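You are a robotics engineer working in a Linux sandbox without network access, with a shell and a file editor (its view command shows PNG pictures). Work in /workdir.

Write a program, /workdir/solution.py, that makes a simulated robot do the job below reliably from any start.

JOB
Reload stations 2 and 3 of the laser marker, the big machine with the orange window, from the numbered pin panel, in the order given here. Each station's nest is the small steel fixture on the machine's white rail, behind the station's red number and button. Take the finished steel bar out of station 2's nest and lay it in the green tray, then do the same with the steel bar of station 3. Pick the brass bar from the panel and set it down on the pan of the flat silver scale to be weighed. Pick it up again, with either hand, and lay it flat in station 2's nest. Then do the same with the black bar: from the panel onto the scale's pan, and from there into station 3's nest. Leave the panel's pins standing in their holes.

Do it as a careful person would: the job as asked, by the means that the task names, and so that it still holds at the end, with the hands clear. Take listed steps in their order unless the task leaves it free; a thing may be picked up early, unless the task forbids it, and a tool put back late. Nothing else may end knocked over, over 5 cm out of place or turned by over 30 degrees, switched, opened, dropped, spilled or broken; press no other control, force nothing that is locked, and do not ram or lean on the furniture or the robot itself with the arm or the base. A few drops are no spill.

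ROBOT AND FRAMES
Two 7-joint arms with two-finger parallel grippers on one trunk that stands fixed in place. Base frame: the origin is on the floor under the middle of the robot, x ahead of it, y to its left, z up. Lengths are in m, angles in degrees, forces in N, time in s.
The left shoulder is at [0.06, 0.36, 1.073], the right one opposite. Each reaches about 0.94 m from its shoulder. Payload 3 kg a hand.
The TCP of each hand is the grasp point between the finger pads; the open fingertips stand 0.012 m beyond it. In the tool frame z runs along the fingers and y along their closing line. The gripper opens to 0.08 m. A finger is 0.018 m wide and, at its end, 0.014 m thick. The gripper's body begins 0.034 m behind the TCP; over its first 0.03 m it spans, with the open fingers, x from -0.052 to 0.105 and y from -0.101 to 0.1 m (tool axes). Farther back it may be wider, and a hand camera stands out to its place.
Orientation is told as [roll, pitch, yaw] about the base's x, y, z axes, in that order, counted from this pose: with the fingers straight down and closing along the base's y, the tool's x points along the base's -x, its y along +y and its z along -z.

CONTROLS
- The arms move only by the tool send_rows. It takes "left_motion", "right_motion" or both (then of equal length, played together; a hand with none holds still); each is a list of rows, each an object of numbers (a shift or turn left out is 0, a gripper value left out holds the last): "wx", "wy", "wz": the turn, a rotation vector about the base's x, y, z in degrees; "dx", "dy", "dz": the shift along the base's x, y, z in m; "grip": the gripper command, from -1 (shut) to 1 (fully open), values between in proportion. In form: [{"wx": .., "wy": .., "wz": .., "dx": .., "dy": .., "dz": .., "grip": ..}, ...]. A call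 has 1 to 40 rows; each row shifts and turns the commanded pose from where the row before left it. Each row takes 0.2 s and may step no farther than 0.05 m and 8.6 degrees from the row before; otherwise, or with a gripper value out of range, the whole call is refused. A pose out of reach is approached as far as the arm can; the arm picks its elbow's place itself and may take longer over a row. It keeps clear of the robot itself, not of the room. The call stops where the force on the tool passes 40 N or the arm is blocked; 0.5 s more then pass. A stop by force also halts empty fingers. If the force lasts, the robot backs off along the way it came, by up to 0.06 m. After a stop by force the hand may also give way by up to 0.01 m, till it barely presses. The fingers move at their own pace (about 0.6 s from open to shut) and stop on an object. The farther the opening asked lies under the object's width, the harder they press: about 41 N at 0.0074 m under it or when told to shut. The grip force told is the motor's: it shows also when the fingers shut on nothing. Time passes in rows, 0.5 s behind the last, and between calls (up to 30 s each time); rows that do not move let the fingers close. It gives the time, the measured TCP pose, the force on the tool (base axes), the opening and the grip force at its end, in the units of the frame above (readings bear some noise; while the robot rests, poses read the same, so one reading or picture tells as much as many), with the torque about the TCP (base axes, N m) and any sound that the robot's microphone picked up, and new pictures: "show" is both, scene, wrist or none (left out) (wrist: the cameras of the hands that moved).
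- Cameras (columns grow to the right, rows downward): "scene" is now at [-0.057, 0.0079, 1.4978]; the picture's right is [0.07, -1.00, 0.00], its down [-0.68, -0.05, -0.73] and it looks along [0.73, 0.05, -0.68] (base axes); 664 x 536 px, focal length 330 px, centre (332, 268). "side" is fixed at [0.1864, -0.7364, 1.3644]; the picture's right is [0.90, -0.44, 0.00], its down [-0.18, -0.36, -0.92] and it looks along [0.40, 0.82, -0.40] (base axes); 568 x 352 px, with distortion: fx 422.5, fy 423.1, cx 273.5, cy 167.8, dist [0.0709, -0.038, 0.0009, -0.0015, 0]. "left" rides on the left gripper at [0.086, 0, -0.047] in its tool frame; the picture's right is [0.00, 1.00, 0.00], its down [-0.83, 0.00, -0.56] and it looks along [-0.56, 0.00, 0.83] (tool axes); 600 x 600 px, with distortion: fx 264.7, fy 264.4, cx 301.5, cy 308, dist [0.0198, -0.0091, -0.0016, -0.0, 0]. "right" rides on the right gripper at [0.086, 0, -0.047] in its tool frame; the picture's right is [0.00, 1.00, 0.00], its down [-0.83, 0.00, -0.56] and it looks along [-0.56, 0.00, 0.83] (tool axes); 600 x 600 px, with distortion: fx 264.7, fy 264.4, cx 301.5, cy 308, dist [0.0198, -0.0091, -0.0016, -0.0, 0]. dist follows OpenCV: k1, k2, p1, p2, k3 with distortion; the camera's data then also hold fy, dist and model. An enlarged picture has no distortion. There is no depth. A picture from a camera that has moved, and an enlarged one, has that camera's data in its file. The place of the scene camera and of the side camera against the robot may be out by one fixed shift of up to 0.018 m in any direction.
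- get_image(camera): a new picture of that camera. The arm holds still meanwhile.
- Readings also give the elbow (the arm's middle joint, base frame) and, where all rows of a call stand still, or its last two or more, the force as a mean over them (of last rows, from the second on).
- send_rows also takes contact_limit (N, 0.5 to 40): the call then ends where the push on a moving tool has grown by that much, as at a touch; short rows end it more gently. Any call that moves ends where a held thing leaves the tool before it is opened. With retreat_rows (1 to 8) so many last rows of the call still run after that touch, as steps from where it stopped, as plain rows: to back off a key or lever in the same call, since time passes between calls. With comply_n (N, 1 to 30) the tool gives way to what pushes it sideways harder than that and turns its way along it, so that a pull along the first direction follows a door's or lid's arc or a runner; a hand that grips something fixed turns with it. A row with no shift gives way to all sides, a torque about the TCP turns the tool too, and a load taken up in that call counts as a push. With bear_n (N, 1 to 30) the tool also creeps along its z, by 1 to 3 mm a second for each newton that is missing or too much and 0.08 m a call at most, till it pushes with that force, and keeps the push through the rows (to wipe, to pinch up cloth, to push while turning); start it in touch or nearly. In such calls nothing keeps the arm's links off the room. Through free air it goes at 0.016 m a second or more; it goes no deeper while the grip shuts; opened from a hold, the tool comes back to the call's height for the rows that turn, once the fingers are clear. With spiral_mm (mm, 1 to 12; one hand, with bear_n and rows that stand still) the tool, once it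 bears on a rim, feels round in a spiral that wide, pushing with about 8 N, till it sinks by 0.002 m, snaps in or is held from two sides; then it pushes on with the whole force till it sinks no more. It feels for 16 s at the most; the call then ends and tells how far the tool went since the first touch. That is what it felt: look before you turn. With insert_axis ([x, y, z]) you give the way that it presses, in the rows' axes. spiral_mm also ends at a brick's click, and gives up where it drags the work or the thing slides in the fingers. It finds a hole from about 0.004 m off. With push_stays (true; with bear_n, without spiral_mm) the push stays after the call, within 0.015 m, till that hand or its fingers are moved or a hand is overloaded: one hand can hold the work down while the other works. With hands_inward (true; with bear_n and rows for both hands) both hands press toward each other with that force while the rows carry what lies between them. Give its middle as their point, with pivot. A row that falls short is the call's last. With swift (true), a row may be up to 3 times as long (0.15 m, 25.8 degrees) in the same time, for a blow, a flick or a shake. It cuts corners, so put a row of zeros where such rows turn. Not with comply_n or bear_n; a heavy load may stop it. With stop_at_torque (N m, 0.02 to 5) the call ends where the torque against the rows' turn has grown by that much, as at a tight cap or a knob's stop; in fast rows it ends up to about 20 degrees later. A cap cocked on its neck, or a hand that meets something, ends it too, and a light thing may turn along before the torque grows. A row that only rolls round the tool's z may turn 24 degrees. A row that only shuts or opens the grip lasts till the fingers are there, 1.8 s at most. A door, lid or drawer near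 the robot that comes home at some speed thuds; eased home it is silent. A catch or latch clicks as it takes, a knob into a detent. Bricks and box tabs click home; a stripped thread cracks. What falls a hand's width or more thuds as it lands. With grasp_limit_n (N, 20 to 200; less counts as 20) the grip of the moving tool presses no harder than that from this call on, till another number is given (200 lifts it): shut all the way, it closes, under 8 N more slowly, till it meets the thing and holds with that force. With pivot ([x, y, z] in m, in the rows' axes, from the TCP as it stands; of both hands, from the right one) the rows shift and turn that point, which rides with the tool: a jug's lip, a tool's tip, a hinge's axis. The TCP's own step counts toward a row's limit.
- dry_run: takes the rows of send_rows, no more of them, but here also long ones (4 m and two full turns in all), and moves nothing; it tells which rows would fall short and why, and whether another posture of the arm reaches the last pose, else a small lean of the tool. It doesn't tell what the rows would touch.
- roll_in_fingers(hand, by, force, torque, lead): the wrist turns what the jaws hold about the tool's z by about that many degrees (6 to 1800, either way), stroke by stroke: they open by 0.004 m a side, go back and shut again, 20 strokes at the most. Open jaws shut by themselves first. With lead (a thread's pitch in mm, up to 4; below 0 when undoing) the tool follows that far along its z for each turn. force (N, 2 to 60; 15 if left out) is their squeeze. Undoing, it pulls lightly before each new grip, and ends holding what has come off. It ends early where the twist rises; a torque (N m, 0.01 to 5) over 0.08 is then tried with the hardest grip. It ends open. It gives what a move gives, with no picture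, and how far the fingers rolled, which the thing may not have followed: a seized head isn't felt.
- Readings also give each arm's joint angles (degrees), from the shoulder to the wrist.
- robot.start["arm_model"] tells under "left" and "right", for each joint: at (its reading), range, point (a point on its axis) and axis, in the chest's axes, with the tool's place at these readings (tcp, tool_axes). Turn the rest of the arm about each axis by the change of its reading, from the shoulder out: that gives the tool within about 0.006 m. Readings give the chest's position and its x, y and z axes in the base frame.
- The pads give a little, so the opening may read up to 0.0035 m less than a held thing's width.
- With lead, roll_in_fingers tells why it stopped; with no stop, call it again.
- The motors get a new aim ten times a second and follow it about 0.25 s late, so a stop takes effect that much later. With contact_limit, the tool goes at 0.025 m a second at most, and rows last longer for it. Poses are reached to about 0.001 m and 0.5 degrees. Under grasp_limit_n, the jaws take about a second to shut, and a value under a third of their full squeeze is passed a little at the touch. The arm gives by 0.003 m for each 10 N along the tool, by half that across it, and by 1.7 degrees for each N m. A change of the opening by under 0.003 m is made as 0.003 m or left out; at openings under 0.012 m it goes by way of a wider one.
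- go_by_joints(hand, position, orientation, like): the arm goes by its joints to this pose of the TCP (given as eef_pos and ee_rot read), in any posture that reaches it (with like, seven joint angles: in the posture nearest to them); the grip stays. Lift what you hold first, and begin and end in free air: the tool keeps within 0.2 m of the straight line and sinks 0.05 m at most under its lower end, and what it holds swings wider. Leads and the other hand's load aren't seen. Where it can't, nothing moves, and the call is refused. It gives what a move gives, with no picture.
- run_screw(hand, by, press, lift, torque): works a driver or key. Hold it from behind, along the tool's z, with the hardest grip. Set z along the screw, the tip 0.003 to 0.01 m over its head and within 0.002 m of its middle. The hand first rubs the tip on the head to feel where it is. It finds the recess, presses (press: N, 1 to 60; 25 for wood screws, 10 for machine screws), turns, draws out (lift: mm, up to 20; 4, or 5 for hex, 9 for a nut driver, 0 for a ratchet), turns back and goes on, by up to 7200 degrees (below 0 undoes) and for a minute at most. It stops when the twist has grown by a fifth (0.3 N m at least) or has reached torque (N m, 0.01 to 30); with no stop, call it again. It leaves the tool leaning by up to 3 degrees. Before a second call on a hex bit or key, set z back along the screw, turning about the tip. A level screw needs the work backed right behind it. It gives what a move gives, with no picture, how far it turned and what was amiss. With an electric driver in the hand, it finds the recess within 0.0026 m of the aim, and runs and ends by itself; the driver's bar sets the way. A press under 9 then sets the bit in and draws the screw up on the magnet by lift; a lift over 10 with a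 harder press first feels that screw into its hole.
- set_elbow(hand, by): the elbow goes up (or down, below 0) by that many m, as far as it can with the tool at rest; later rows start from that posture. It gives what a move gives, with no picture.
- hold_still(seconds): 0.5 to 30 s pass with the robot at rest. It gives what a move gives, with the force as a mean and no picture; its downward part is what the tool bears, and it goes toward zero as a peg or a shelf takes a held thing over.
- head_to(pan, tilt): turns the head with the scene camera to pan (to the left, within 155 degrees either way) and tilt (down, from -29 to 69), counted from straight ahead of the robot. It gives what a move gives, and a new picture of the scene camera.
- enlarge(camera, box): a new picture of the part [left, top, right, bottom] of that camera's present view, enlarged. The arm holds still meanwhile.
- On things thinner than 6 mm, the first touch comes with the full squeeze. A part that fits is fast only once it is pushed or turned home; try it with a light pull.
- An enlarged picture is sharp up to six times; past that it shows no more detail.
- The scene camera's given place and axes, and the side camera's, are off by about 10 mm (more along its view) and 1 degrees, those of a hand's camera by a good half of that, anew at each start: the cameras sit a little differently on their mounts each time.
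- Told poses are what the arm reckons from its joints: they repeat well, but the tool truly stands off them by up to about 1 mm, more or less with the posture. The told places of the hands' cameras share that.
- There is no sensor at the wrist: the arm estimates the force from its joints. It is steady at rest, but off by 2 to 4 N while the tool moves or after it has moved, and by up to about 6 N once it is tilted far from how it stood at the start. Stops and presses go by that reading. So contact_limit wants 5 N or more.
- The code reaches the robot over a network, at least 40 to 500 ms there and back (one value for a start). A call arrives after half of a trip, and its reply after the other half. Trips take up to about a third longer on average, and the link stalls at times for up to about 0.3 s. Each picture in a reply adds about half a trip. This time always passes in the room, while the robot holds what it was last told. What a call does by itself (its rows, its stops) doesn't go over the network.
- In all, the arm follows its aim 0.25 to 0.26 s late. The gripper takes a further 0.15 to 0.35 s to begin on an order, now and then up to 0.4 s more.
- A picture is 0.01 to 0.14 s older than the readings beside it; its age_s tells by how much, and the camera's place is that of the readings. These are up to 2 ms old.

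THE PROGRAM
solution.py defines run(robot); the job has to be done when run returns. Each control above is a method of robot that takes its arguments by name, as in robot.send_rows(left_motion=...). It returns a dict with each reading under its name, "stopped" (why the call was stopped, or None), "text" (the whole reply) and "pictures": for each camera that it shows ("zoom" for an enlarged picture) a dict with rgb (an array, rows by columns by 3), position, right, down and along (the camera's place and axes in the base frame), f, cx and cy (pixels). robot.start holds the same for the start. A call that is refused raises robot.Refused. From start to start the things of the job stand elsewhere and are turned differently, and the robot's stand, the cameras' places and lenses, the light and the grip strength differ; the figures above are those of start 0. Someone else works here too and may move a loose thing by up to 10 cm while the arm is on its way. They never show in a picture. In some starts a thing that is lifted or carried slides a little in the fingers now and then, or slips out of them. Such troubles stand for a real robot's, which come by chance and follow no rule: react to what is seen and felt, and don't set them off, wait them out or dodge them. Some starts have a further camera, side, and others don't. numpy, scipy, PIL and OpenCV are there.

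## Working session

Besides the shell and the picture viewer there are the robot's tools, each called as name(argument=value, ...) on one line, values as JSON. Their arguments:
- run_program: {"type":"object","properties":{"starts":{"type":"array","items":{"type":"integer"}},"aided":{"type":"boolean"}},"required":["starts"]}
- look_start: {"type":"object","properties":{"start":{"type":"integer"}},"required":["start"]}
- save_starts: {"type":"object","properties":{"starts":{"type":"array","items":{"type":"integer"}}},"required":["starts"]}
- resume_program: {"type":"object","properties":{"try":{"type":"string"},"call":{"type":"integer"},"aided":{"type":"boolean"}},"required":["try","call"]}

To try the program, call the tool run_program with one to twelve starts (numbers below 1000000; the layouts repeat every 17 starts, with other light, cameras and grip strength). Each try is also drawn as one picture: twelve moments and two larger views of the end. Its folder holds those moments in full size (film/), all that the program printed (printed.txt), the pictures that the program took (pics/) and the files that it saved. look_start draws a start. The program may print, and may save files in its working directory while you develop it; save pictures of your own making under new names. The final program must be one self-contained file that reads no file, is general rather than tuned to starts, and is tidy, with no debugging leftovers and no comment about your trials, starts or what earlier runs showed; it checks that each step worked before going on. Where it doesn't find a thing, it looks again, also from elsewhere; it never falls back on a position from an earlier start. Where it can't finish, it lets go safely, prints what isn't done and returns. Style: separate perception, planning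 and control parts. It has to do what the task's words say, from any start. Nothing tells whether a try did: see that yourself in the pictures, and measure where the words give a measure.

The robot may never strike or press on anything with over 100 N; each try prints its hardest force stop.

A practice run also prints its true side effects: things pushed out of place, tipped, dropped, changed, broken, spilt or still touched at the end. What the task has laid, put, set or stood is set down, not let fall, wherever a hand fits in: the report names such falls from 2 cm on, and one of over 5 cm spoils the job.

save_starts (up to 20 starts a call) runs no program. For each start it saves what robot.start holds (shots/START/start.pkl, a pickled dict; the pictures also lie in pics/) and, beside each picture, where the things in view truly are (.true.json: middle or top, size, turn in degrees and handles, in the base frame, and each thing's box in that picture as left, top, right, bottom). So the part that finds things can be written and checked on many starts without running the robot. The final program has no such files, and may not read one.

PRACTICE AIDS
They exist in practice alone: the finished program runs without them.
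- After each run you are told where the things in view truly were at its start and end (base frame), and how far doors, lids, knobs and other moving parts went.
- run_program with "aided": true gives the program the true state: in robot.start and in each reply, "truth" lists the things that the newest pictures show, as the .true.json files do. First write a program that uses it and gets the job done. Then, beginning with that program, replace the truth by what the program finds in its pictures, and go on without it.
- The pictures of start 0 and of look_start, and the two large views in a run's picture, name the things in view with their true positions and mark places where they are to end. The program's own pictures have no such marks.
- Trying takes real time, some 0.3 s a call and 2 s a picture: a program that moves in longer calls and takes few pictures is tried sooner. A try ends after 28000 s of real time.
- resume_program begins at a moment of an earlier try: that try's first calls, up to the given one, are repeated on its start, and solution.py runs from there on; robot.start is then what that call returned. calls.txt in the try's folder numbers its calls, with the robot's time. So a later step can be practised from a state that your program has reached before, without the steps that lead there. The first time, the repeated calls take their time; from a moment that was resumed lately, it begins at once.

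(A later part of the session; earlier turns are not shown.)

View /tmp/m0.png

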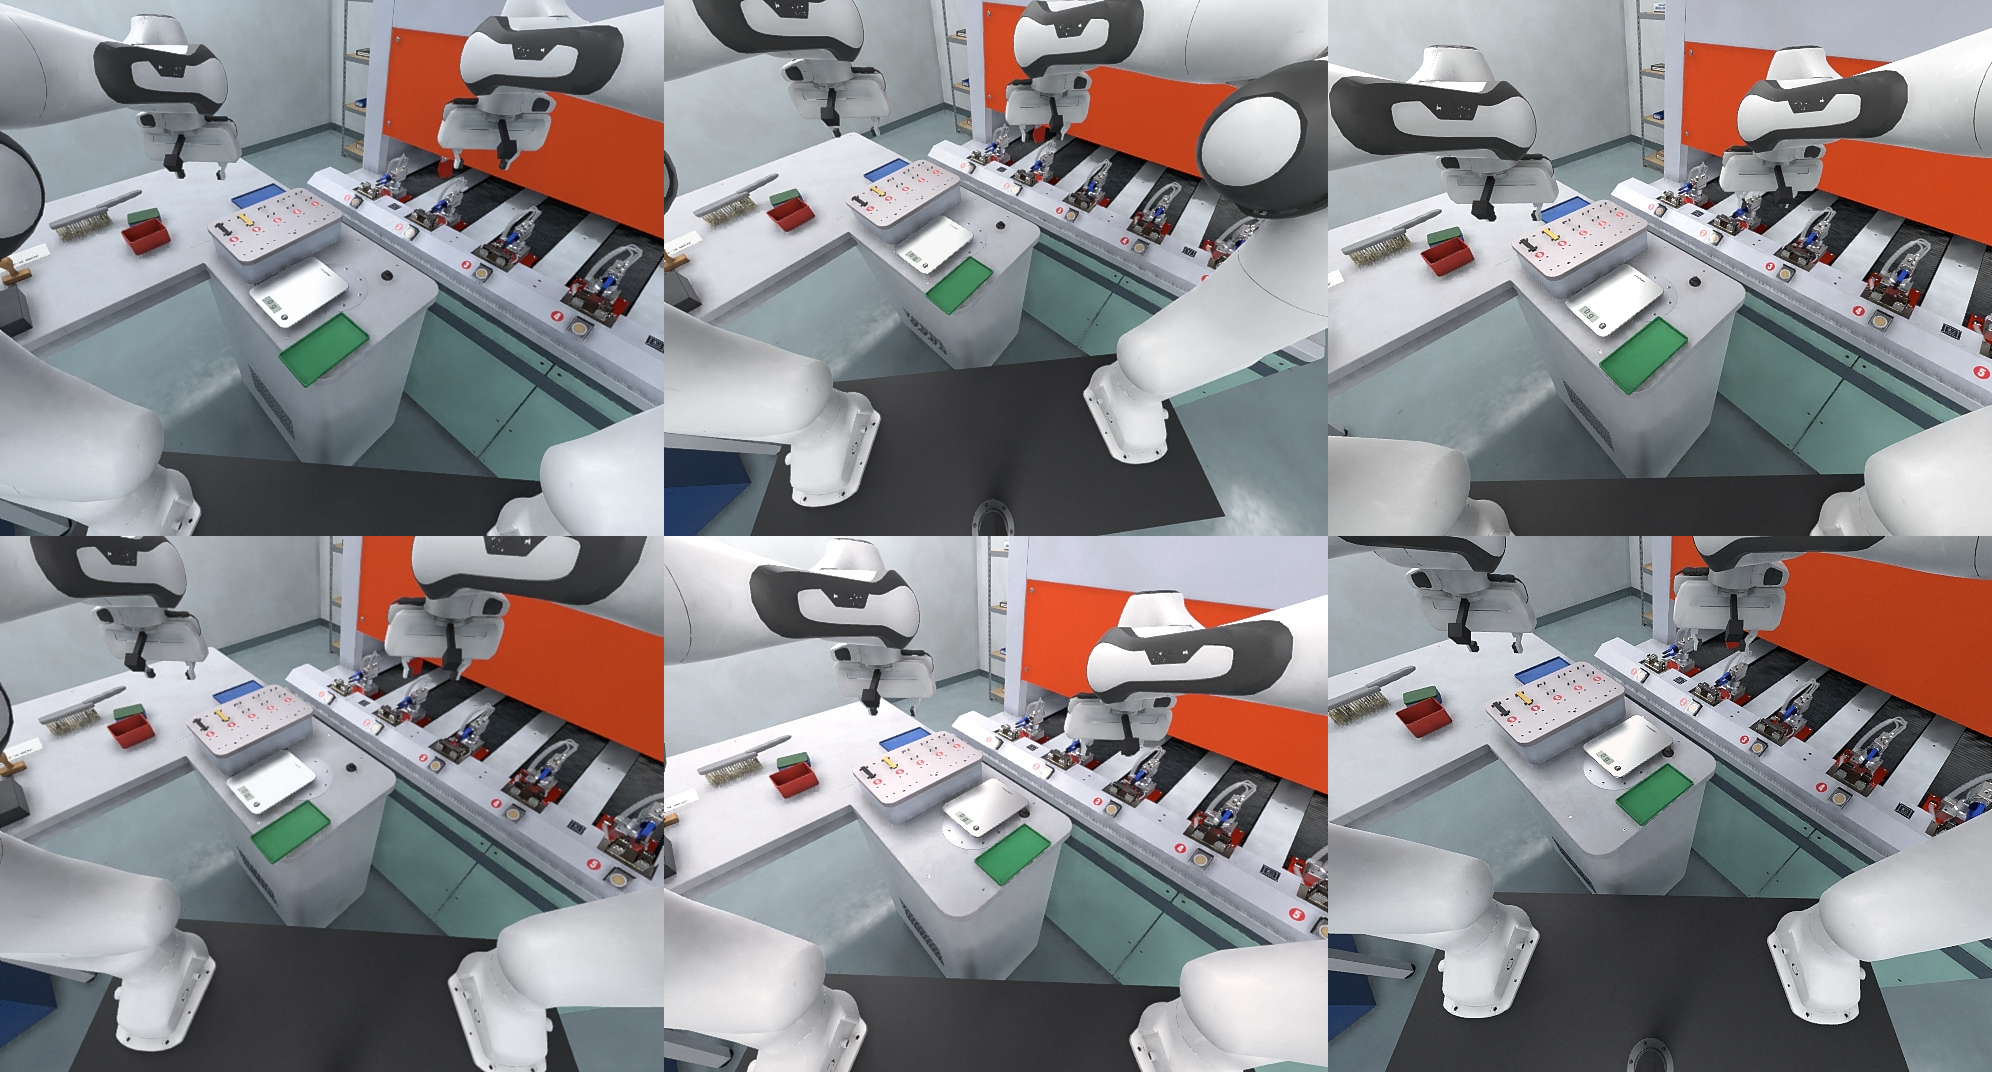

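View /tmp/m1.png

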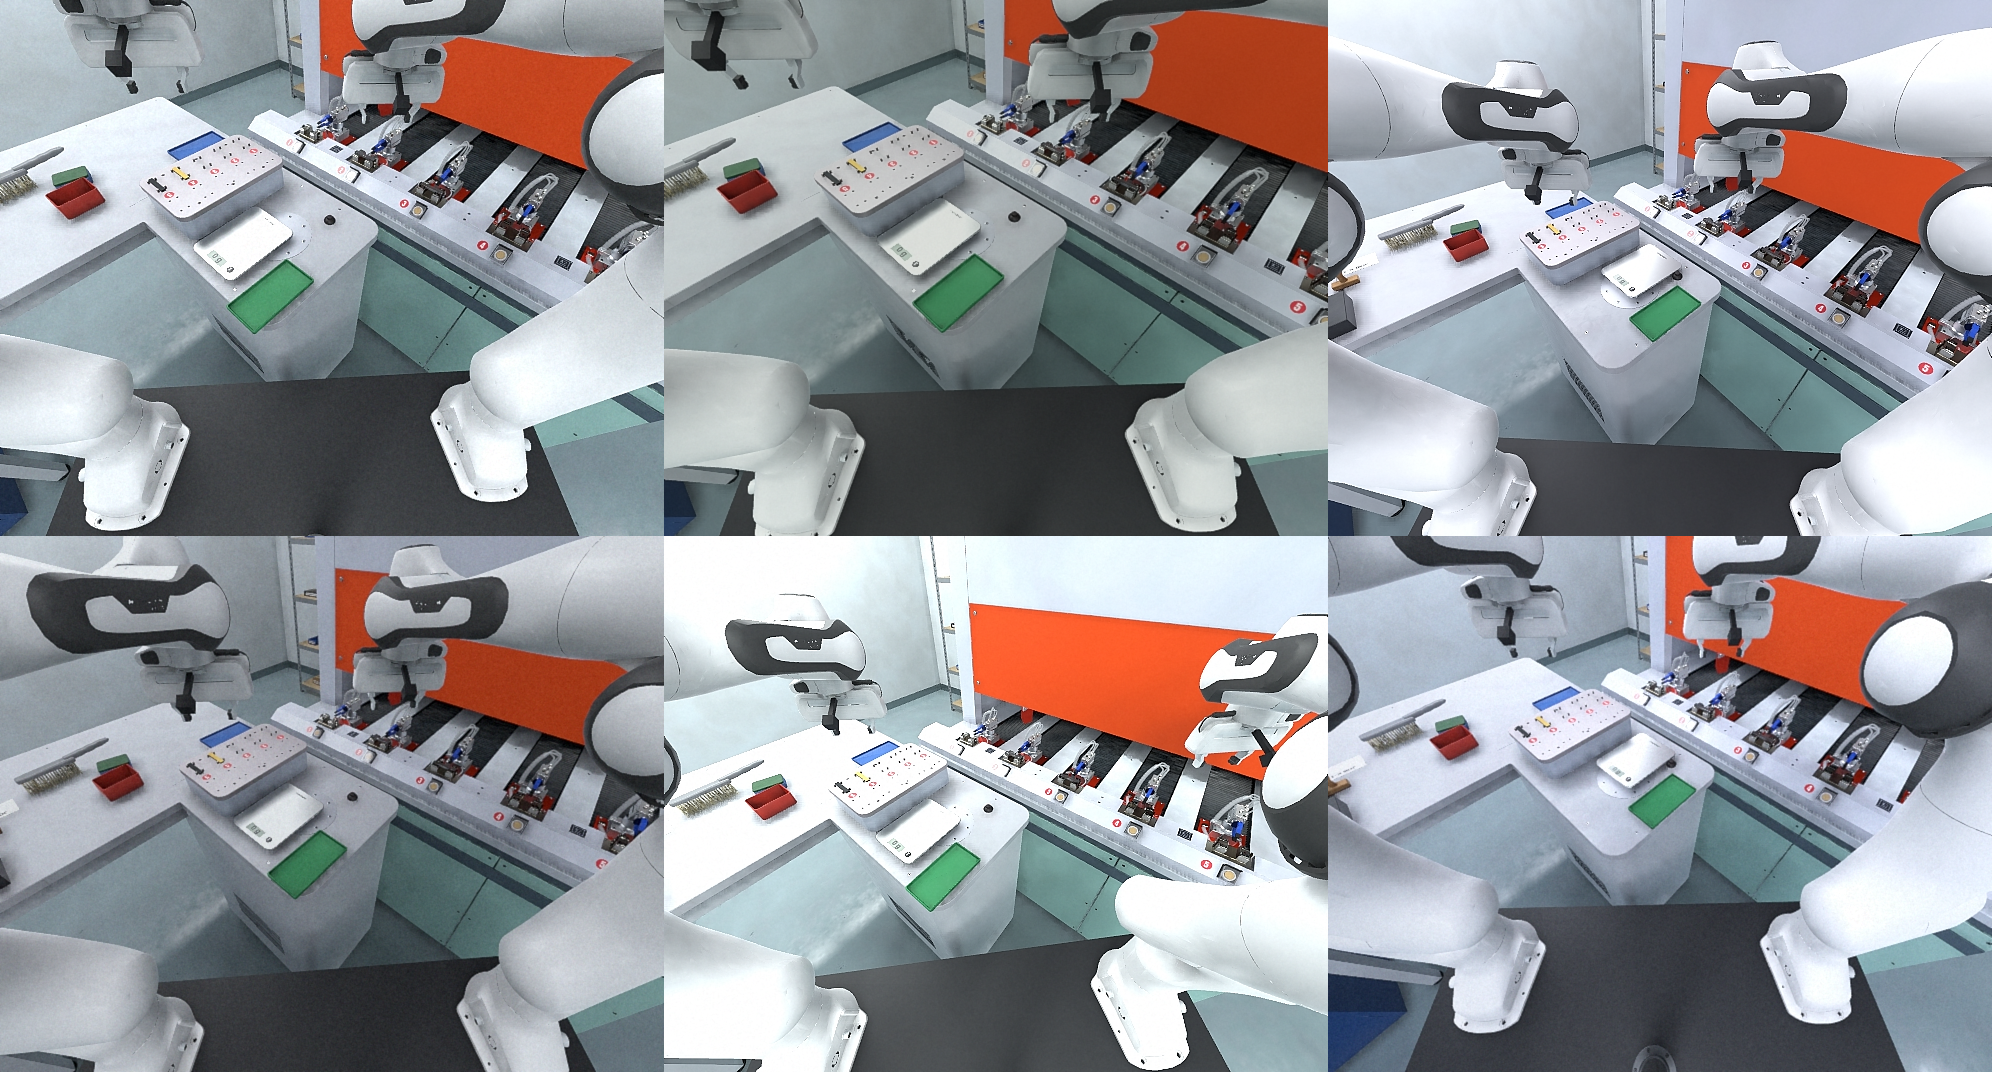

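View /tmp/m2.png

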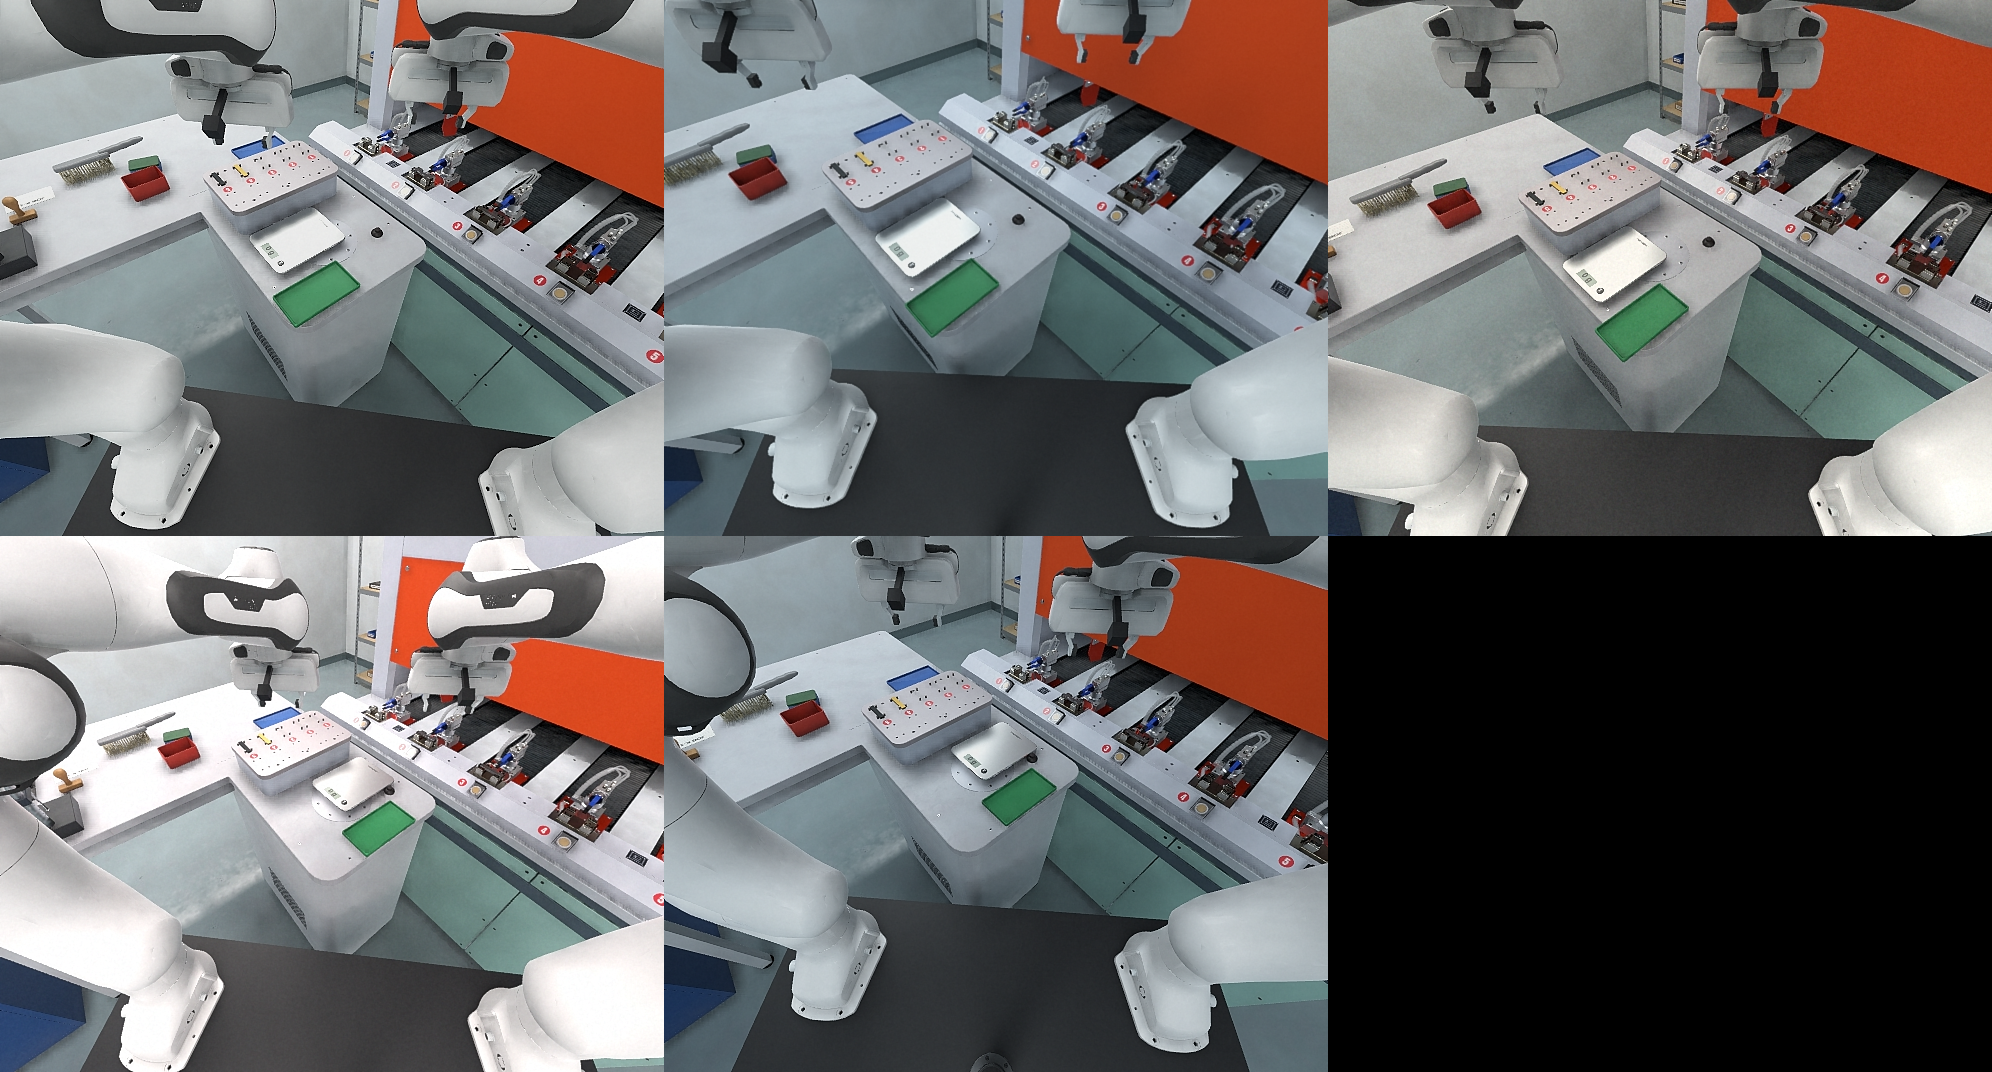

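```bash
cd /workdir; cat > summ.py <<'E'
import pickle,json,numpy as np,sys
for s in [int(a) for a in sys.argv[1:]] or range(17):
    d=pickle.load(open(f'shots/{s}/start.pkl','rb'))
    t=json.load(open(f'shots/{s}/pics/000_scene.true.json'))['things']
    print('---',s,d['left_eef_pos'],d['left_ee_rot'],d['right_eef_pos'],d['right_ee_rot'],d['chest position'][2],len(d['pictures']), d['pictures']['scene']['f'], d['pictures']['left']['f'], d['pictures']['right']['f'])
    print('   ',' | '.join(f"{x['name'][:9]} {x.get('centre',x.get('top'))} {x.get('yaw')}" for x in t if 'pin' not in x['name'] and 'nest' not in x['name']))
    for x in t:
        if 'size' not in x: print('     ',x)
E
python3 summ.py
```

```text
--- 0 [0.5996, 0.3527, 1.1706] [0.0, 0.0, 0.0] [0.6185, -0.2646, 1.2069] [-0.2, 0.0, 0.1] 1.0729 4 330.2 264.7 264.7
    steel bar [0.858, -0.231, 0.921] 135.0 | done tray [0.358, 0.052, 0.879] 135.0 | steel bar [0.681, -0.408, 0.921] 135.0 | brass bar [0.722, 0.318, 0.965] 135.0 | parts sca [0.537, 0.121, 0.894] -135.0 | black alu [0.672, 0.368, 0.965] 135.0
--- 1 [0.6141, 0.2671, 1.2093] [0.0, 0.0, 0.0] [0.6103, -0.2071, 1.1829] [0.0, -0.1, 0.0] 1.0731 4 252.1 264.7 264.7
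    steel bar [0.858, -0.231, 0.921] 135.0 | done tray [0.364, 0.046, 0.879] 135.0 | steel bar [0.681, -0.408, 0.921] 135.0 | brass bar [0.722, 0.318, 0.965] 135.0 | parts sca [0.543, 0.115, 0.894] -135.0 | black alu [0.672, 0.368, 0.965] 135.0
--- 2 [0.5189, 0.301, 1.1554] [0.0, 0.0, 0.0] [0.576, -0.2297, 1.1465] [0.0, 0.0, 0.0] 1.073 4 316.3 264.7 264.7
    steel bar [0.858, -0.231, 0.921] 135.0 | done tray [0.373, 0.037, 0.88] 135.0 | steel bar [0.681, -0.408, 0.921] 135.0 | brass bar [0.722, 0.318, 0.965] 135.0 | parts sca [0.551, 0.106, 0.894] -135.0 | black alu [0.672, 0.368, 0.965] 135.0 | station t [0.613, -0.353, 0.893] None | station t [0.618, -0.358, 0.891] None
      {'name': 'station three button flap', 'centre': [0.613, -0.353, 0.893], 'handles': [[0.601, -0.341, 0.885]], 'moves': 'turns', 'axis': [0.71, 0.71, 0.0], 'pivot': [0.627, -0.367, 0.91], 'now': -0.0, 'shut_open': [0.0, 115.0], 'box': [447, 263, 468, 283]}
      {'name': 'station three start button', 'centre': [0.618, -0.358, 0.891], 'handles': [[0.617, -0.356, 0.894]], 'moves': 'slides', 'axis': [0.39, -0.39, -0.84], 'now': -0.0, 'shut_open': [0.0, 0.004], 'box': [453, 270, 461, 278]}
--- 3 [0.5673, 0.4017, 1.1802] [0.0, 0.0, 0.0] [0.5263, -0.172, 1.2259] [0.0, -0.1, 0.1] 1.0732 4 294.4 264.7 264.7
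    steel bar [0.858, -0.16, 0.921] 135.0 | done tray [0.36, 0.121, 0.879] 135.0 | steel bar [0.681, -0.337, 0.921] 135.0 | brass bar [0.722, 0.388, 0.965] 135.0 | parts sca [0.539, 0.19, 0.894] -135.0 | black alu [0.672, 0.439, 0.965] 135.0
--- 4 [0.5642, 0.2539, 1.1974] [0.0, -0.1, 0.0] [0.5017, -0.2248, 1.1446] [0.0, 0.0, 0.0] 1.0731 4 296.4 264.7 264.7
    steel bar [0.823, -0.196, 0.921] 135.0 | done tray [0.421, -0.031, 0.879] 135.0 | steel bar [0.646, -0.372, 0.921] 135.0 | brass bar [0.687, 0.353, 0.965] 135.0 | parts sca [0.601, 0.037, 0.894] -135.0 | black alu [0.636, 0.404, 0.965] 135.0 | station t [0.577, -0.317, 0.893] None | station t [0.583, -0.322, 0.891] None
      {'name': 'station three button flap', 'centre': [0.577, -0.317, 0.893], 'handles': [[0.566, -0.306, 0.885]], 'moves': 'turns', 'axis': [0.71, 0.71, 0.0], 'pivot': [0.592, -0.332, 0.91], 'now': -0.0, 'shut_open': [0.0, 115.0], 'box': [439, 263, 458, 282]}
      {'name': 'station three start button', 'centre': [0.583, -0.322, 0.891], 'handles': [[0.581, -0.321, 0.894]], 'moves': 'slides', 'axis': [0.39, -0.39, -0.84], 'now': -0.0, 'shut_open': [0.0, 0.004], 'box': [444, 270, 451, 277]}
--- 5 [0.55, 0.3501, 1.1635] [-0.1, 0.0, 0.0] [0.5428, -0.1262, 1.1829] [0.0, 0.0, 0.0] 1.0731 4 290.4 264.7 264.7
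    steel bar [0.787, -0.16, 0.921] 135.0 | done tray [0.386, 0.004, 0.879] 135.0 | steel bar [0.61, -0.337, 0.921] 135.0 | brass bar [0.652, 0.388, 0.965] 135.0 | parts sca [0.565, 0.073, 0.894] -135.0 | black alu [0.601, 0.439, 0.965] 135.0
--- 6 [0.559, 0.2617, 1.2446] [0.0, 0.0, 0.0] [0.5918, -0.1915, 1.1636] [0.0, -0.1, 0.0] 1.0731 4 303.7 264.7 264.7
    steel bar [0.823, -0.196, 0.921] 135.0 | done tray [0.324, 0.086, 0.879] 135.0 | steel bar [0.646, -0.372, 0.921] 135.0 | brass bar [0.687, 0.353, 0.965] 135.0 | parts sca [0.503, 0.155, 0.894] -135.0 | black alu [0.636, 0.404, 0.965] 135.0 | station t [0.577, -0.317, 0.893] None | station t [0.583, -0.322, 0.891] None | station t [0.754, -0.14, 0.893] None
      {'name': 'station three button flap', 'centre': [0.577, -0.317, 0.893], 'handles': [[0.566, -0.306, 0.885]], 'moves': 'turns', 'axis': [0.71, 0.71, 0.0], 'pivot': [0.592, -0.332, 0.91], 'now': -0.0, 'shut_open': [0.0, 115.0], 'box': [409, 200, 428, 220]}
      {'name': 'station three start button', 'centre': [0.583, -0.322, 0.891], 'handles': [[0.581, -0.321, 0.894]], 'moves': 'slides', 'axis': [0.39, -0.39, -0.84], 'now': -0.0, 'shut_open': [0.0, 0.004], 'box': [414, 207, 421, 214]}
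      {'name': 'station two button flap', 'centre': [0.754, -0.14, 0.893], 'handles': [[0.743, -0.129, 0.885]], 'moves': 'turns', 'axis': [0.71, 0.71, 0.0], 'pivot': [0.769, -0.155, 0.91], 'now': -0.0, 'shut_open': [0.0, 115.0], 'box': [344, 166, 359, 183]}
--- 7 [0.5271, 0.3654, 1.2421] [0.0, 0.0, 0.0] [0.5306, -0.1712, 1.1742] [0.0, 0.0, 0.0] 1.073 4 314.5 264.7 264.7
    steel bar [0.823, -0.196, 0.921] 135.0 | done tray [0.338, 0.072, 0.88] 135.0 | steel bar [0.646, -0.372, 0.921] 135.0 | brass bar [0.687, 0.353, 0.965] 135.0 | parts sca [0.517, 0.141, 0.894] -135.0 | black alu [0.636, 0.404, 0.965] 135.0 | station t [0.577, -0.317, 0.893] None | station t [0.583, -0.322, 0.891] None
      {'name': 'station three button flap', 'centre': [0.577, -0.317, 0.893], 'handles': [[0.566, -0.306, 0.885]], 'moves': 'turns', 'axis': [0.71, 0.71, 0.0], 'pivot': [0.592, -0.332, 0.91], 'now': -0.0, 'shut_open': [0.0, 115.0], 'box': [436, 196, 457, 217]}
      {'name': 'station three start button', 'centre': [0.583, -0.322, 0.891], 'handles': [[0.581, -0.321, 0.894]], 'moves': 'slides', 'axis': [0.39, -0.39, -0.84], 'now': -0.0, 'shut_open': [0.0, 0.004], 'box': [442, 204, 450, 212]}
--- 8 [0.5744, 0.2917, 1.1557] [0.0, 0.0, -0.1] [0.605, -0.1536, 1.1841] [0.0, 0.0, 0.0] 1.0729 4 286.5 264.7 264.7
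    steel bar [0.858, -0.16, 0.921] 135.0 | done tray [0.455, 0.003, 0.879] 135.0 | steel bar [0.681, -0.337, 0.921] 135.0 | brass bar [0.722, 0.388, 0.965] 135.0 | parts sca [0.635, 0.073, 0.894] -134.0 | black alu [0.672, 0.439, 0.965] 135.0
--- 9 [0.5242, 0.226, 1.2092] [0.0, 0.0, 0.0] [0.5925, -0.1876, 1.1858] [0.0, 0.0, 0.0] 1.0729 4 301.9 264.7 264.7
    steel bar [0.858, -0.231, 0.921] 135.0 | done tray [0.371, 0.038, 0.879] 135.0 | steel bar [0.681, -0.408, 0.921] 135.0 | brass bar [0.722, 0.318, 0.965] 135.0 | parts sca [0.551, 0.107, 0.894] -135.0 | black alu [0.672, 0.368, 0.965] 135.0 | station t [0.613, -0.353, 0.893] None | parts sca [0.438, 0.142, 0.894] None
      {'name': 'station three button flap', 'centre': [0.613, -0.353, 0.893], 'handles': [[0.601, -0.341, 0.885]], 'moves': 'turns', 'axis': [0.71, 0.71, 0.0], 'pivot': [0.627, -0.367, 0.91], 'now': -0.0, 'shut_open': [0.0, 115.0], 'box': [425, 241, 443, 259]}
      {'name': 'parts scale tare button', 'centre': [0.438, 0.142, 0.894], 'handles': [[0.438, 0.142, 0.895]], 'moves': 'slides', 'axis': [0.01, -0.01, -1.0], 'now': -0.0, 'shut_open': [0.0, 0.002], 'box': [265, 301, 272, 307]}
--- 10 [0.6309, 0.2929, 1.1646] [0.0, 0.0, 0.0] [0.3968, -0.6108, 1.1474] [0.0, 0.0, 0.0] 1.0731 4 254.0 264.7 264.7
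    steel bar [0.823, -0.196, 0.921] 135.0 | done tray [0.332, 0.078, 0.879] 135.0 | steel bar [0.646, -0.372, 0.921] 135.0 | brass bar [0.687, 0.353, 0.965] 135.0 | parts sca [0.51, 0.147, 0.894] -135.0 | black alu [0.636, 0.404, 0.965] 135.0
--- 11 [0.6265, 0.2804, 1.2039] [0.1, 0.0, -0.1] [0.6517, -0.1886, 1.1869] [0.0, 0.0, 0.0] 1.0729 4 264.0 264.7 264.7
    steel bar [0.823, -0.196, 0.921] 135.0 | done tray [0.419, -0.033, 0.879] 135.0 | steel bar [0.646, -0.372, 0.921] 135.0 | brass bar [0.687, 0.353, 0.965] 135.0 | parts sca [0.6, 0.038, 0.894] -134.0 | black alu [0.636, 0.404, 0.965] 135.0
--- 12 [0.4753, 0.2561, 1.1979] [0.0, 0.0, 0.0] [0.5833, -0.1069, 1.213] [0.0, 0.0, 0.0] 1.0731 4 314.7 264.7 264.7
    steel bar [0.858, -0.16, 0.921] 135.0 | done tray [0.375, 0.105, 0.88] 135.0 | steel bar [0.681, -0.337, 0.921] 135.0 | brass bar [0.722, 0.388, 0.965] 135.0 | parts sca [0.554, 0.174, 0.894] -135.0 | black alu [0.672, 0.439, 0.965] 135.0 | parts sca [0.442, 0.209, 0.894] None | parts sca [0.542, 0.187, 0.885] -135.0 | station t [0.613, -0.282, 0.893] None
      {'name': 'parts scale tare button', 'centre': [0.442, 0.209, 0.894], 'handles': [[0.442, 0.209, 0.895]], 'moves': 'slides', 'axis': [0.01, -0.01, -1.0], 'now': -0.0, 'shut_open': [0.0, 0.002], 'box': [277, 260, 284, 266]}
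      {'name': 'station three button flap', 'centre': [0.613, -0.282, 0.893], 'handles': [[0.601, -0.271, 0.885]], 'moves': 'turns', 'axis': [0.71, 0.71, 0.0], 'pivot': [0.627, -0.297, 0.91], 'now': -0.0, 'shut_open': [0.0, 115.0], 'box': [461, 224, 483, 243]}
--- 13 [0.4845, 0.3867, 1.2338] [0.0, 0.0, -0.1] [0.5946, -0.1676, 1.2431] [0.0, 0.0, 0.0] 1.0729 4 307.4 264.7 264.7
    steel bar [0.787, -0.16, 0.921] 135.0 | done tray [0.295, 0.115, 0.879] 135.0 | steel bar [0.61, -0.337, 0.921] 135.0 | brass bar [0.652, 0.388, 0.965] 135.0 | parts sca [0.474, 0.184, 0.894] -135.0 | black alu [0.601, 0.439, 0.965] 135.0
--- 14 [0.5619, 0.2914, 1.2487] [0.0, 0.0, 0.0] [0.5817, -0.1394, 1.2421] [0.0, 0.0, 0.0] 1.0731 4 329.6 264.7 264.7
    steel bar [0.858, -0.231, 0.921] 135.0 | done tray [0.351, 0.059, 0.879] 135.0 | steel bar [0.681, -0.408, 0.921] 135.0 | brass bar [0.722, 0.318, 0.965] 135.0 | parts sca [0.53, 0.127, 0.894] -135.0 | black alu [0.672, 0.368, 0.965] 135.0
--- 15 [0.5953, 0.2044, 1.1616] [0.0, 0.0, 0.0] [0.5876, -0.1979, 1.1705] [0.0, 0.0, 0.0] 1.073 4 284.9 264.7 264.7
    steel bar [0.858, -0.231, 0.921] 135.0 | done tray [0.455, -0.069, 0.879] 135.0 | steel bar [0.681, -0.408, 0.921] 135.0 | brass bar [0.722, 0.318, 0.965] 135.0 | parts sca [0.636, 0.002, 0.894] -134.0 | black alu [0.672, 0.368, 0.965] 135.0
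--- 16 [0.6203, 0.2286, 1.227] [0.0, 0.1, 0.0] [0.517, -0.1526, 1.2255] [0.0, 0.0, 0.0] 1.0729 4 292.0 264.7 264.7
    steel bar [0.823, -0.196, 0.921] 135.0 | done tray [0.422, -0.03, 0.879] 135.0 | steel bar [0.646, -0.372, 0.921] 135.0 | brass bar [0.687, 0.353, 0.965] 135.0 | parts sca [0.601, 0.038, 0.894] -135.0 | black alu [0.636, 0.404, 0.965] 135.0
```

```bash
mkdir -p /workdir/dev && cd /workdir && cat > dev/base.py <<'E'
import numpy as np, pickle
from scipy.spatial.transform import Rotation as Rot
R0=np.diag([-1.,1,-1])
def rot_of(rpy): return Rot.from_euler('xyz',rpy,degrees=True).as_matrix()@R0
class Arm:
    def __init__(s,robot,side,st):
        s.r=robot; s.side=side; s.upd(st)
    def upd(s,o):
        s.o=o; s.p=np.array(o[s.side+'_eef_pos']); s.R=rot_of(o[s.side+'_ee_rot'])
    def go(s,p=None,R=None,grip=None,step=0.04,**kw):
        p=s.p if p is None else np.array(p,float); R=s.R if R is None else R
        d=p-s.p; w=Rot.from_matrix(R@s.R.T).as_rotvec(degrees=True)
        n=max(1,int(np.ceil(max(np.linalg.norm(d)/step,np.linalg.norm(w)/8))))
        row=dict(dx=d[0]/n,dy=d[1]/n,dz=d[2]/n,wx=w[0]/n,wy=w[1]/n,wz=w[2]/n)
        if grip is not None: row['grip']=grip
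        o=s.r.send_rows(**{s.side+'_motion':[row]*n},**kw); s.upd(o)
        print(s.side,'->',np.round(p,4),'got',s.p,o[s.side+'_ee_rot'],o['stopped'],o[s.side+'_ft_force'],o[s.side+'_opening'],o[s.side+'_joint angles'])
        return o
def truth(o,name):
    return [t for t in o['truth'] if t['name']==name] if isinstance(o['truth'],list) else [t for t in o['truth']['things'] if t['name']==name]
LOG=[]
def keep(tag,pic,arm=None):
    LOG.append(dict(tag=tag,pic=pic,p=None if arm is None else arm.p.copy(),R=None if arm is None else arm.R.copy()))
    pickle.dump(LOG,open('log.pkl','wb'))
E
cat dev/base.py > solution.py; cat >> solution.py <<'E'
def run(robot):
    st=robot.start
    print(type(st['truth']))
    R=Arm(robot,'right',st); L=Arm(robot,'left',st)
    n3=np.array([0.681,-0.408,0.921]); n2=np.array([0.858,-0.231,0.921])
    u=np.array([1,1,0])/2**.5; v=np.array([-1,1,0])/2**.5; z=np.array([0,0,1.])
    # camera on the pedestal side, looking toward the machine
    o=R.go(n3+0.08*v+0.2*z,rot_of([0,0,-45]))
    o=R.go(n3+0.03*v+0.10*z,rot_of([0,0,-45]),show='wrist'); keep('n3a',o['pictures']['right'],R)
    o=robot.enlarge(camera='right',box=[150,150,450,450]); keep('n3az',o['pictures']['zoom'],R)
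    print(o['text']); print({k:v for k,v in o['pictures']['zoom'].items() if k!='rgb'},o['pictures']['zoom']['rgb'].shape)
    o=R.go(n3+0.03*v+0.2*z,rot_of([0,0,-45]))
    o=R.go(n3+0.0*v+0.17*z,rot_of([0,0,45]),show='wrist'); keep('n3b',o['pictures']['right'],R)
    o=robot.enlarge(camera='right',box=[200,150,400,350]); keep('n3bz',o['pictures']['zoom'],R)
    o=R.go(n2+0.0*v+0.17*z,rot_of([0,0,45]),show='wrist'); keep('n2b',o['pictures']['right'],R)
    o=robot.enlarge(camera='right',box=[200,150,400,350]); keep('n2bz',o['pictures']['zoom'],R)
    o=R.go(n2+0.03*v+0.17*z,rot_of([0,0,-45]))
    o=R.go(n2+0.03*v+0.10*z,rot_of([0,0,-45]),show='wrist'); keep('n2a',o['pictures']['right'],R)
    o=robot.enlarge(camera='right',box=[150,150,450,450]); keep('n2az',o['pictures']['zoom'],R)
    b=np.array([0.722,0.318,0.965])
    o=L.go(b+0.06*z,rot_of([0,0,45]),show='wrist'); keep('pa',o['pictures']['left'],L)
    o=robot.enlarge(camera='left',box=[150,150,450,450]); keep('paz',o['pictures']['zoom'],L)
    o=L.go(b+0.06*z,rot_of([0,0,-45]),show='wrist'); keep('pb',o['pictures']['left'],L)
    o=robot.enlarge(camera='left',box=[150,150,450,450]); keep('pbz',o['pictures']['zoom'],L)
    o=robot.enlarge(camera='side',box=[420,240,568,352]); keep('sidez',o['pictures']['zoom'],L)
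E
```

```text
(no output)
```

run_program(starts=[0], aided=true)

```text
start 0: the program ran to its end; ended at 23 s after 16 calls; force stops 0; side effects: none; picture: runs/002_start0/film.png
truly, at the start (base frame, m): steel bar middle [0.858, -0.231, 0.921], turned 135.0 degrees; done tray top [0.358, 0.052, 0.879], turned 135.0 degrees; steel bar middle [0.681, -0.408, 0.921], turned 135.0 degrees; brass bar middle [0.722, 0.318, 0.965], turned 135.0 degrees; parts scale pan top [0.537, 0.121, 0.894], turned -135.0 degrees; station two nest top [0.858, -0.231, 0.918], turned 135.0 degrees; black aluminium bar middle [0.672, 0.368, 0.965], turned 135.0 degrees; station three nest top [0.681, -0.408, 0.918], turned 135.0 degrees; locating pin middle [0.646, 0.357, 0.963], turned 135.0 degrees; locating pin middle [0.661, 0.342, 0.963], turned 135.0 degrees; locating pin middle [0.683, 0.394, 0.963], turned 135.0 degrees; locating pin middle [0.698, 0.379, 0.963], turned 135.0 degrees; locating pin middle [0.696, 0.307, 0.963], turned 135.0 degrees; locating pin middle [0.711, 0.292, 0.963], turned 135.0 degrees; locating pin middle [0.733, 0.344, 0.963], turned 135.0 degrees; locating pin middle [0.748, 0.329, 0.963], turned 135.0 degrees
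truly, at the end (base frame, m): steel bar middle [0.858, -0.231, 0.921], turned 135.0 degrees; done tray top [0.358, 0.052, 0.879], turned 135.0 degrees; steel bar middle [0.681, -0.408, 0.921], turned 135.0 degrees; brass bar middle [0.722, 0.318, 0.965], turned 135.0 degrees; parts scale pan top [0.537, 0.121, 0.894], turned -135.0 degrees; station two nest top [0.858, -0.231, 0.918], turned 135.0 degrees; black aluminium bar middle [0.672, 0.368, 0.965], turned 135.0 degrees; station three nest top [0.681, -0.408, 0.918], turned 135.0 degrees; locating pin middle [0.733, 0.344, 0.963], turned 135.0 degrees; locating pin middle [0.696, 0.307, 0.963], turned 135.0 degrees; locating pin middle [0.748, 0.329, 0.963], turned 135.0 degrees; locating pin middle [0.711, 0.292, 0.963], turned 135.0 degrees; locating pin middle [0.698, 0.379, 0.963], turned 135.0 degrees; locating pin middle [0.661, 0.342, 0.963], turned 135.0 degrees; locating pin middle [0.784, 0.293, 0.963], turned 135.0 degrees; locating pin middle [0.747, 0.256, 0.963], turned 135.0 degrees
truly, parts that move: station three button flap turns from 0 (shut) to 115 (open) degrees: -0 at the start, -0 to -0 on the way, -0 at the end; station three start button slides from 0 (shut) to 4 (open) mm: -0 at the start, -0 to -0 on the way, -0 at the end; station three upper jaw slides from 0 (shut) to 4 (open) mm: -0 at the start, -0 to -0 on the way, -0 at the end; station three lower jaw slides from 0 (shut) to 4 (open) mm: -0 at the start, -0 to -0 on the way, -0 at the end; station three swivel head turns from 0 (shut) to 180 (open) degrees: 0 at the start, 0 to 0 on the way, 0 at the end; station two upper jaw slides from 0 (shut) to 4 (open) mm: -0 at the start, -0 to -0 on the way, -0 at the end; station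 two lower jaw slides from 0 (shut) to 4 (open) mm: -0 at the start, -0 to -0 on the way, -0 at the end; station two start button slides from 0 (shut) to 4 (open) mm: -0 at the start, -0 to -0 on the way, -0 at the end
<class 'list'>
right -> [ 0.6244 -0.3514  1.121 ] got [ 0.6241 -0.3519  1.1214] [0.2, 0.0, -45.1] None [2.3, -0.7, 0.0] 0.08 [0.6, 0.9, 0.2, 109.9, 0.1, 69.0, 45.9]
right -> [ 0.6598 -0.3868  1.021 ] got [ 0.66   -0.3862  1.0216] [0.0, 0.2, -45.0] None [2.2, -0.6, 0.0] 0.08 [-1.3, 11.8, -1.3, 110.8, 0.4, 57.6, 42.1]
2.01 times; it has an f, cx and cy of its own
{'position': array([ 0.5988, -0.3247,  1.0681]), 'right': array([ 0.7064,  0.7078, -0.0012]), 'down': array([ 0.5864, -0.5842,  0.561 ]), 'along': array([ 0.3964, -0.3971, -0.8278]), 'f': 531.8, 'cx': 302.9, 'cy': 315.0, 'age_s': 0.078} (600, 600, 3)
right -> [ 0.6598 -0.3868  1.121 ] got [ 0.6592 -0.3868  1.1193] [-0.1, 0.1, -45.0] None [1.0, 1.0, 0.5] 0.08 [-1.2, 7.4, -1.5, 101.9, 0.2, 70.8, 42.3]
right -> [ 0.681 -0.408  1.091] got [ 0.6817 -0.4084  1.0915] [-0.2, -0.3, 45.3] None [1.9, -1.1, 0.2] 0.08 [-7.5, 12.2, 3.3, 99.7, -0.6, 67.8, -49.4]
right -> [ 0.858 -0.231  1.091] got [ 0.825  -0.2624  1.0896] [0.2, -0.1, 44.9] None [2.0, -0.1, 1.8] 0.08 [5.9, 59.7, 5.5, 22.3, -4.6, 98.1, -36.9]
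right -> [ 0.8368 -0.2098  1.091 ] got [ 0.825  -0.2548  1.0891] [-0.1, -0.3, 29.7] None [2.6, -0.6, 1.2] 0.08 [7.1, 60.4, 3.1, 21.1, -2.7, 98.3, -21.4]
right -> [ 0.8368 -0.2098  1.021 ] got [ 0.8359 -0.2101  1.0208] [-0.1, -0.1, -45.0] None [2.5, 0.8, 1.2] 0.08 [12.4, 61.4, -4.6, 29.6, 3.9, 89.0, 55.1]
left -> [0.722 0.318 1.025] got [0.7224 0.3172 1.024 ] [0.3, 0.0, 45.1] None [0.2, -1.4, 0.0] 0.08 [5.0, 22.5, -1.4, 94.7, 0.4, 63.0, 48.6]
left -> [0.722 0.318 1.025] got [0.722  0.319  1.0255] [-0.4, 0.1, -45.2] None [0.8, -1.2, -0.3] 0.08 [-5.3, 22.7, 10.2, 94.6, -4.1, 63.4, -39.2]
```

```bash
cd /workdir; ls -R runs/002_start0; cat runs/002_start0/calls.txt | head -20; cat > dev/mont.py <<'E'
import sys,pickle
from PIL import Image, ImageDraw
import numpy as np
def mont(ims,out,cols=2,labels=None,size=None):
    ims=[Image.fromarray(i) if isinstance(i,np.ndarray) else i for i in ims]
    if size: ims=[i.resize((size,int(size*i.height/i.width)),Image.LANCZOS) for i in ims]
    w=max(i.width for i in ims);h=max(i.height for i in ims)
    W=Image.new('RGB',(w*cols,h*((len(ims)+cols-1)//cols)))
    for k,i in enumerate(ims):
        W.paste(i,((k%cols)*w,(k//cols)*h))
        if labels: ImageDraw.Draw(W).text(((k%cols)*w+4,(k//cols)*h+4),str(labels[k]),fill=(255,255,0))
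    W.save(out)
if __name__=='__main__':
    L=pickle.load(open(sys.argv[1],'rb')); tags=sys.argv[4:]
    S=[l for l in L if l['tag'] in tags or not tags]
    mont([l['pic']['rgb'] for l in S],sys.argv[2],int(sys.argv[3]),[l['tag'] for l in S])
E
python3 dev/mont.py runs/002_start0/log.pkl /tmp/a.png 3 n3a n3az n3b n3bz n2a n2az;python3 dev/mont.py runs/002_start0/log.pkl /tmp/b.png 3 pa paz pb pbz sidez n2bz
```

```text
runs/002_start0:
calls.txt
film
film.png
log.pkl
pics
printed.txt
solution.py

runs/002_start0/film:
00_0s.png
01_0s.png
02_5s.png
03_5s.png
04_5s.png
05_11s.png
06_11s.png
07_18s.png
08_18s.png
09_18s.png
10_23s.png
11_23s.png

runs/002_start0/pics:
000_left.json
000_left.png
000_right.json
000_right.png
000_scene.json
000_scene.png
000_side.json
000_side.png
002_right.json
002_right.png
003_zoom.json
003_zoom.png
006_right.json
006_right.png
007_zoom.json
007_zoom.png
008_right.json
008_right.png
010_zoom.json
010_zoom.png
012_right.json
012_right.png
013_zoom.json
013_zoom.png
014_left.json
014_left.png
016_zoom.json
016_zoom.png
017_left.json
017_left.png
018_zoom.json
018_zoom.png
019_zoom.json
019_zoom.png
1 2.0 s send_rows
2 3.3 s send_rows
3 3.6 s enlarge
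4 5.1 s send_rows
5 8.2 s send_rows
6 8.5 s enlarge
7 11.2 s send_rows
8 11.6 s enlarge
9 13.0 s send_rows
10 15.8 s send_rows
11 16.2 s enlarge
12 18.3 s send_rows
13 18.7 s enlarge
14 22.0 s send_rows
15 22.4 s enlarge
16 22.7 s enlarge
```

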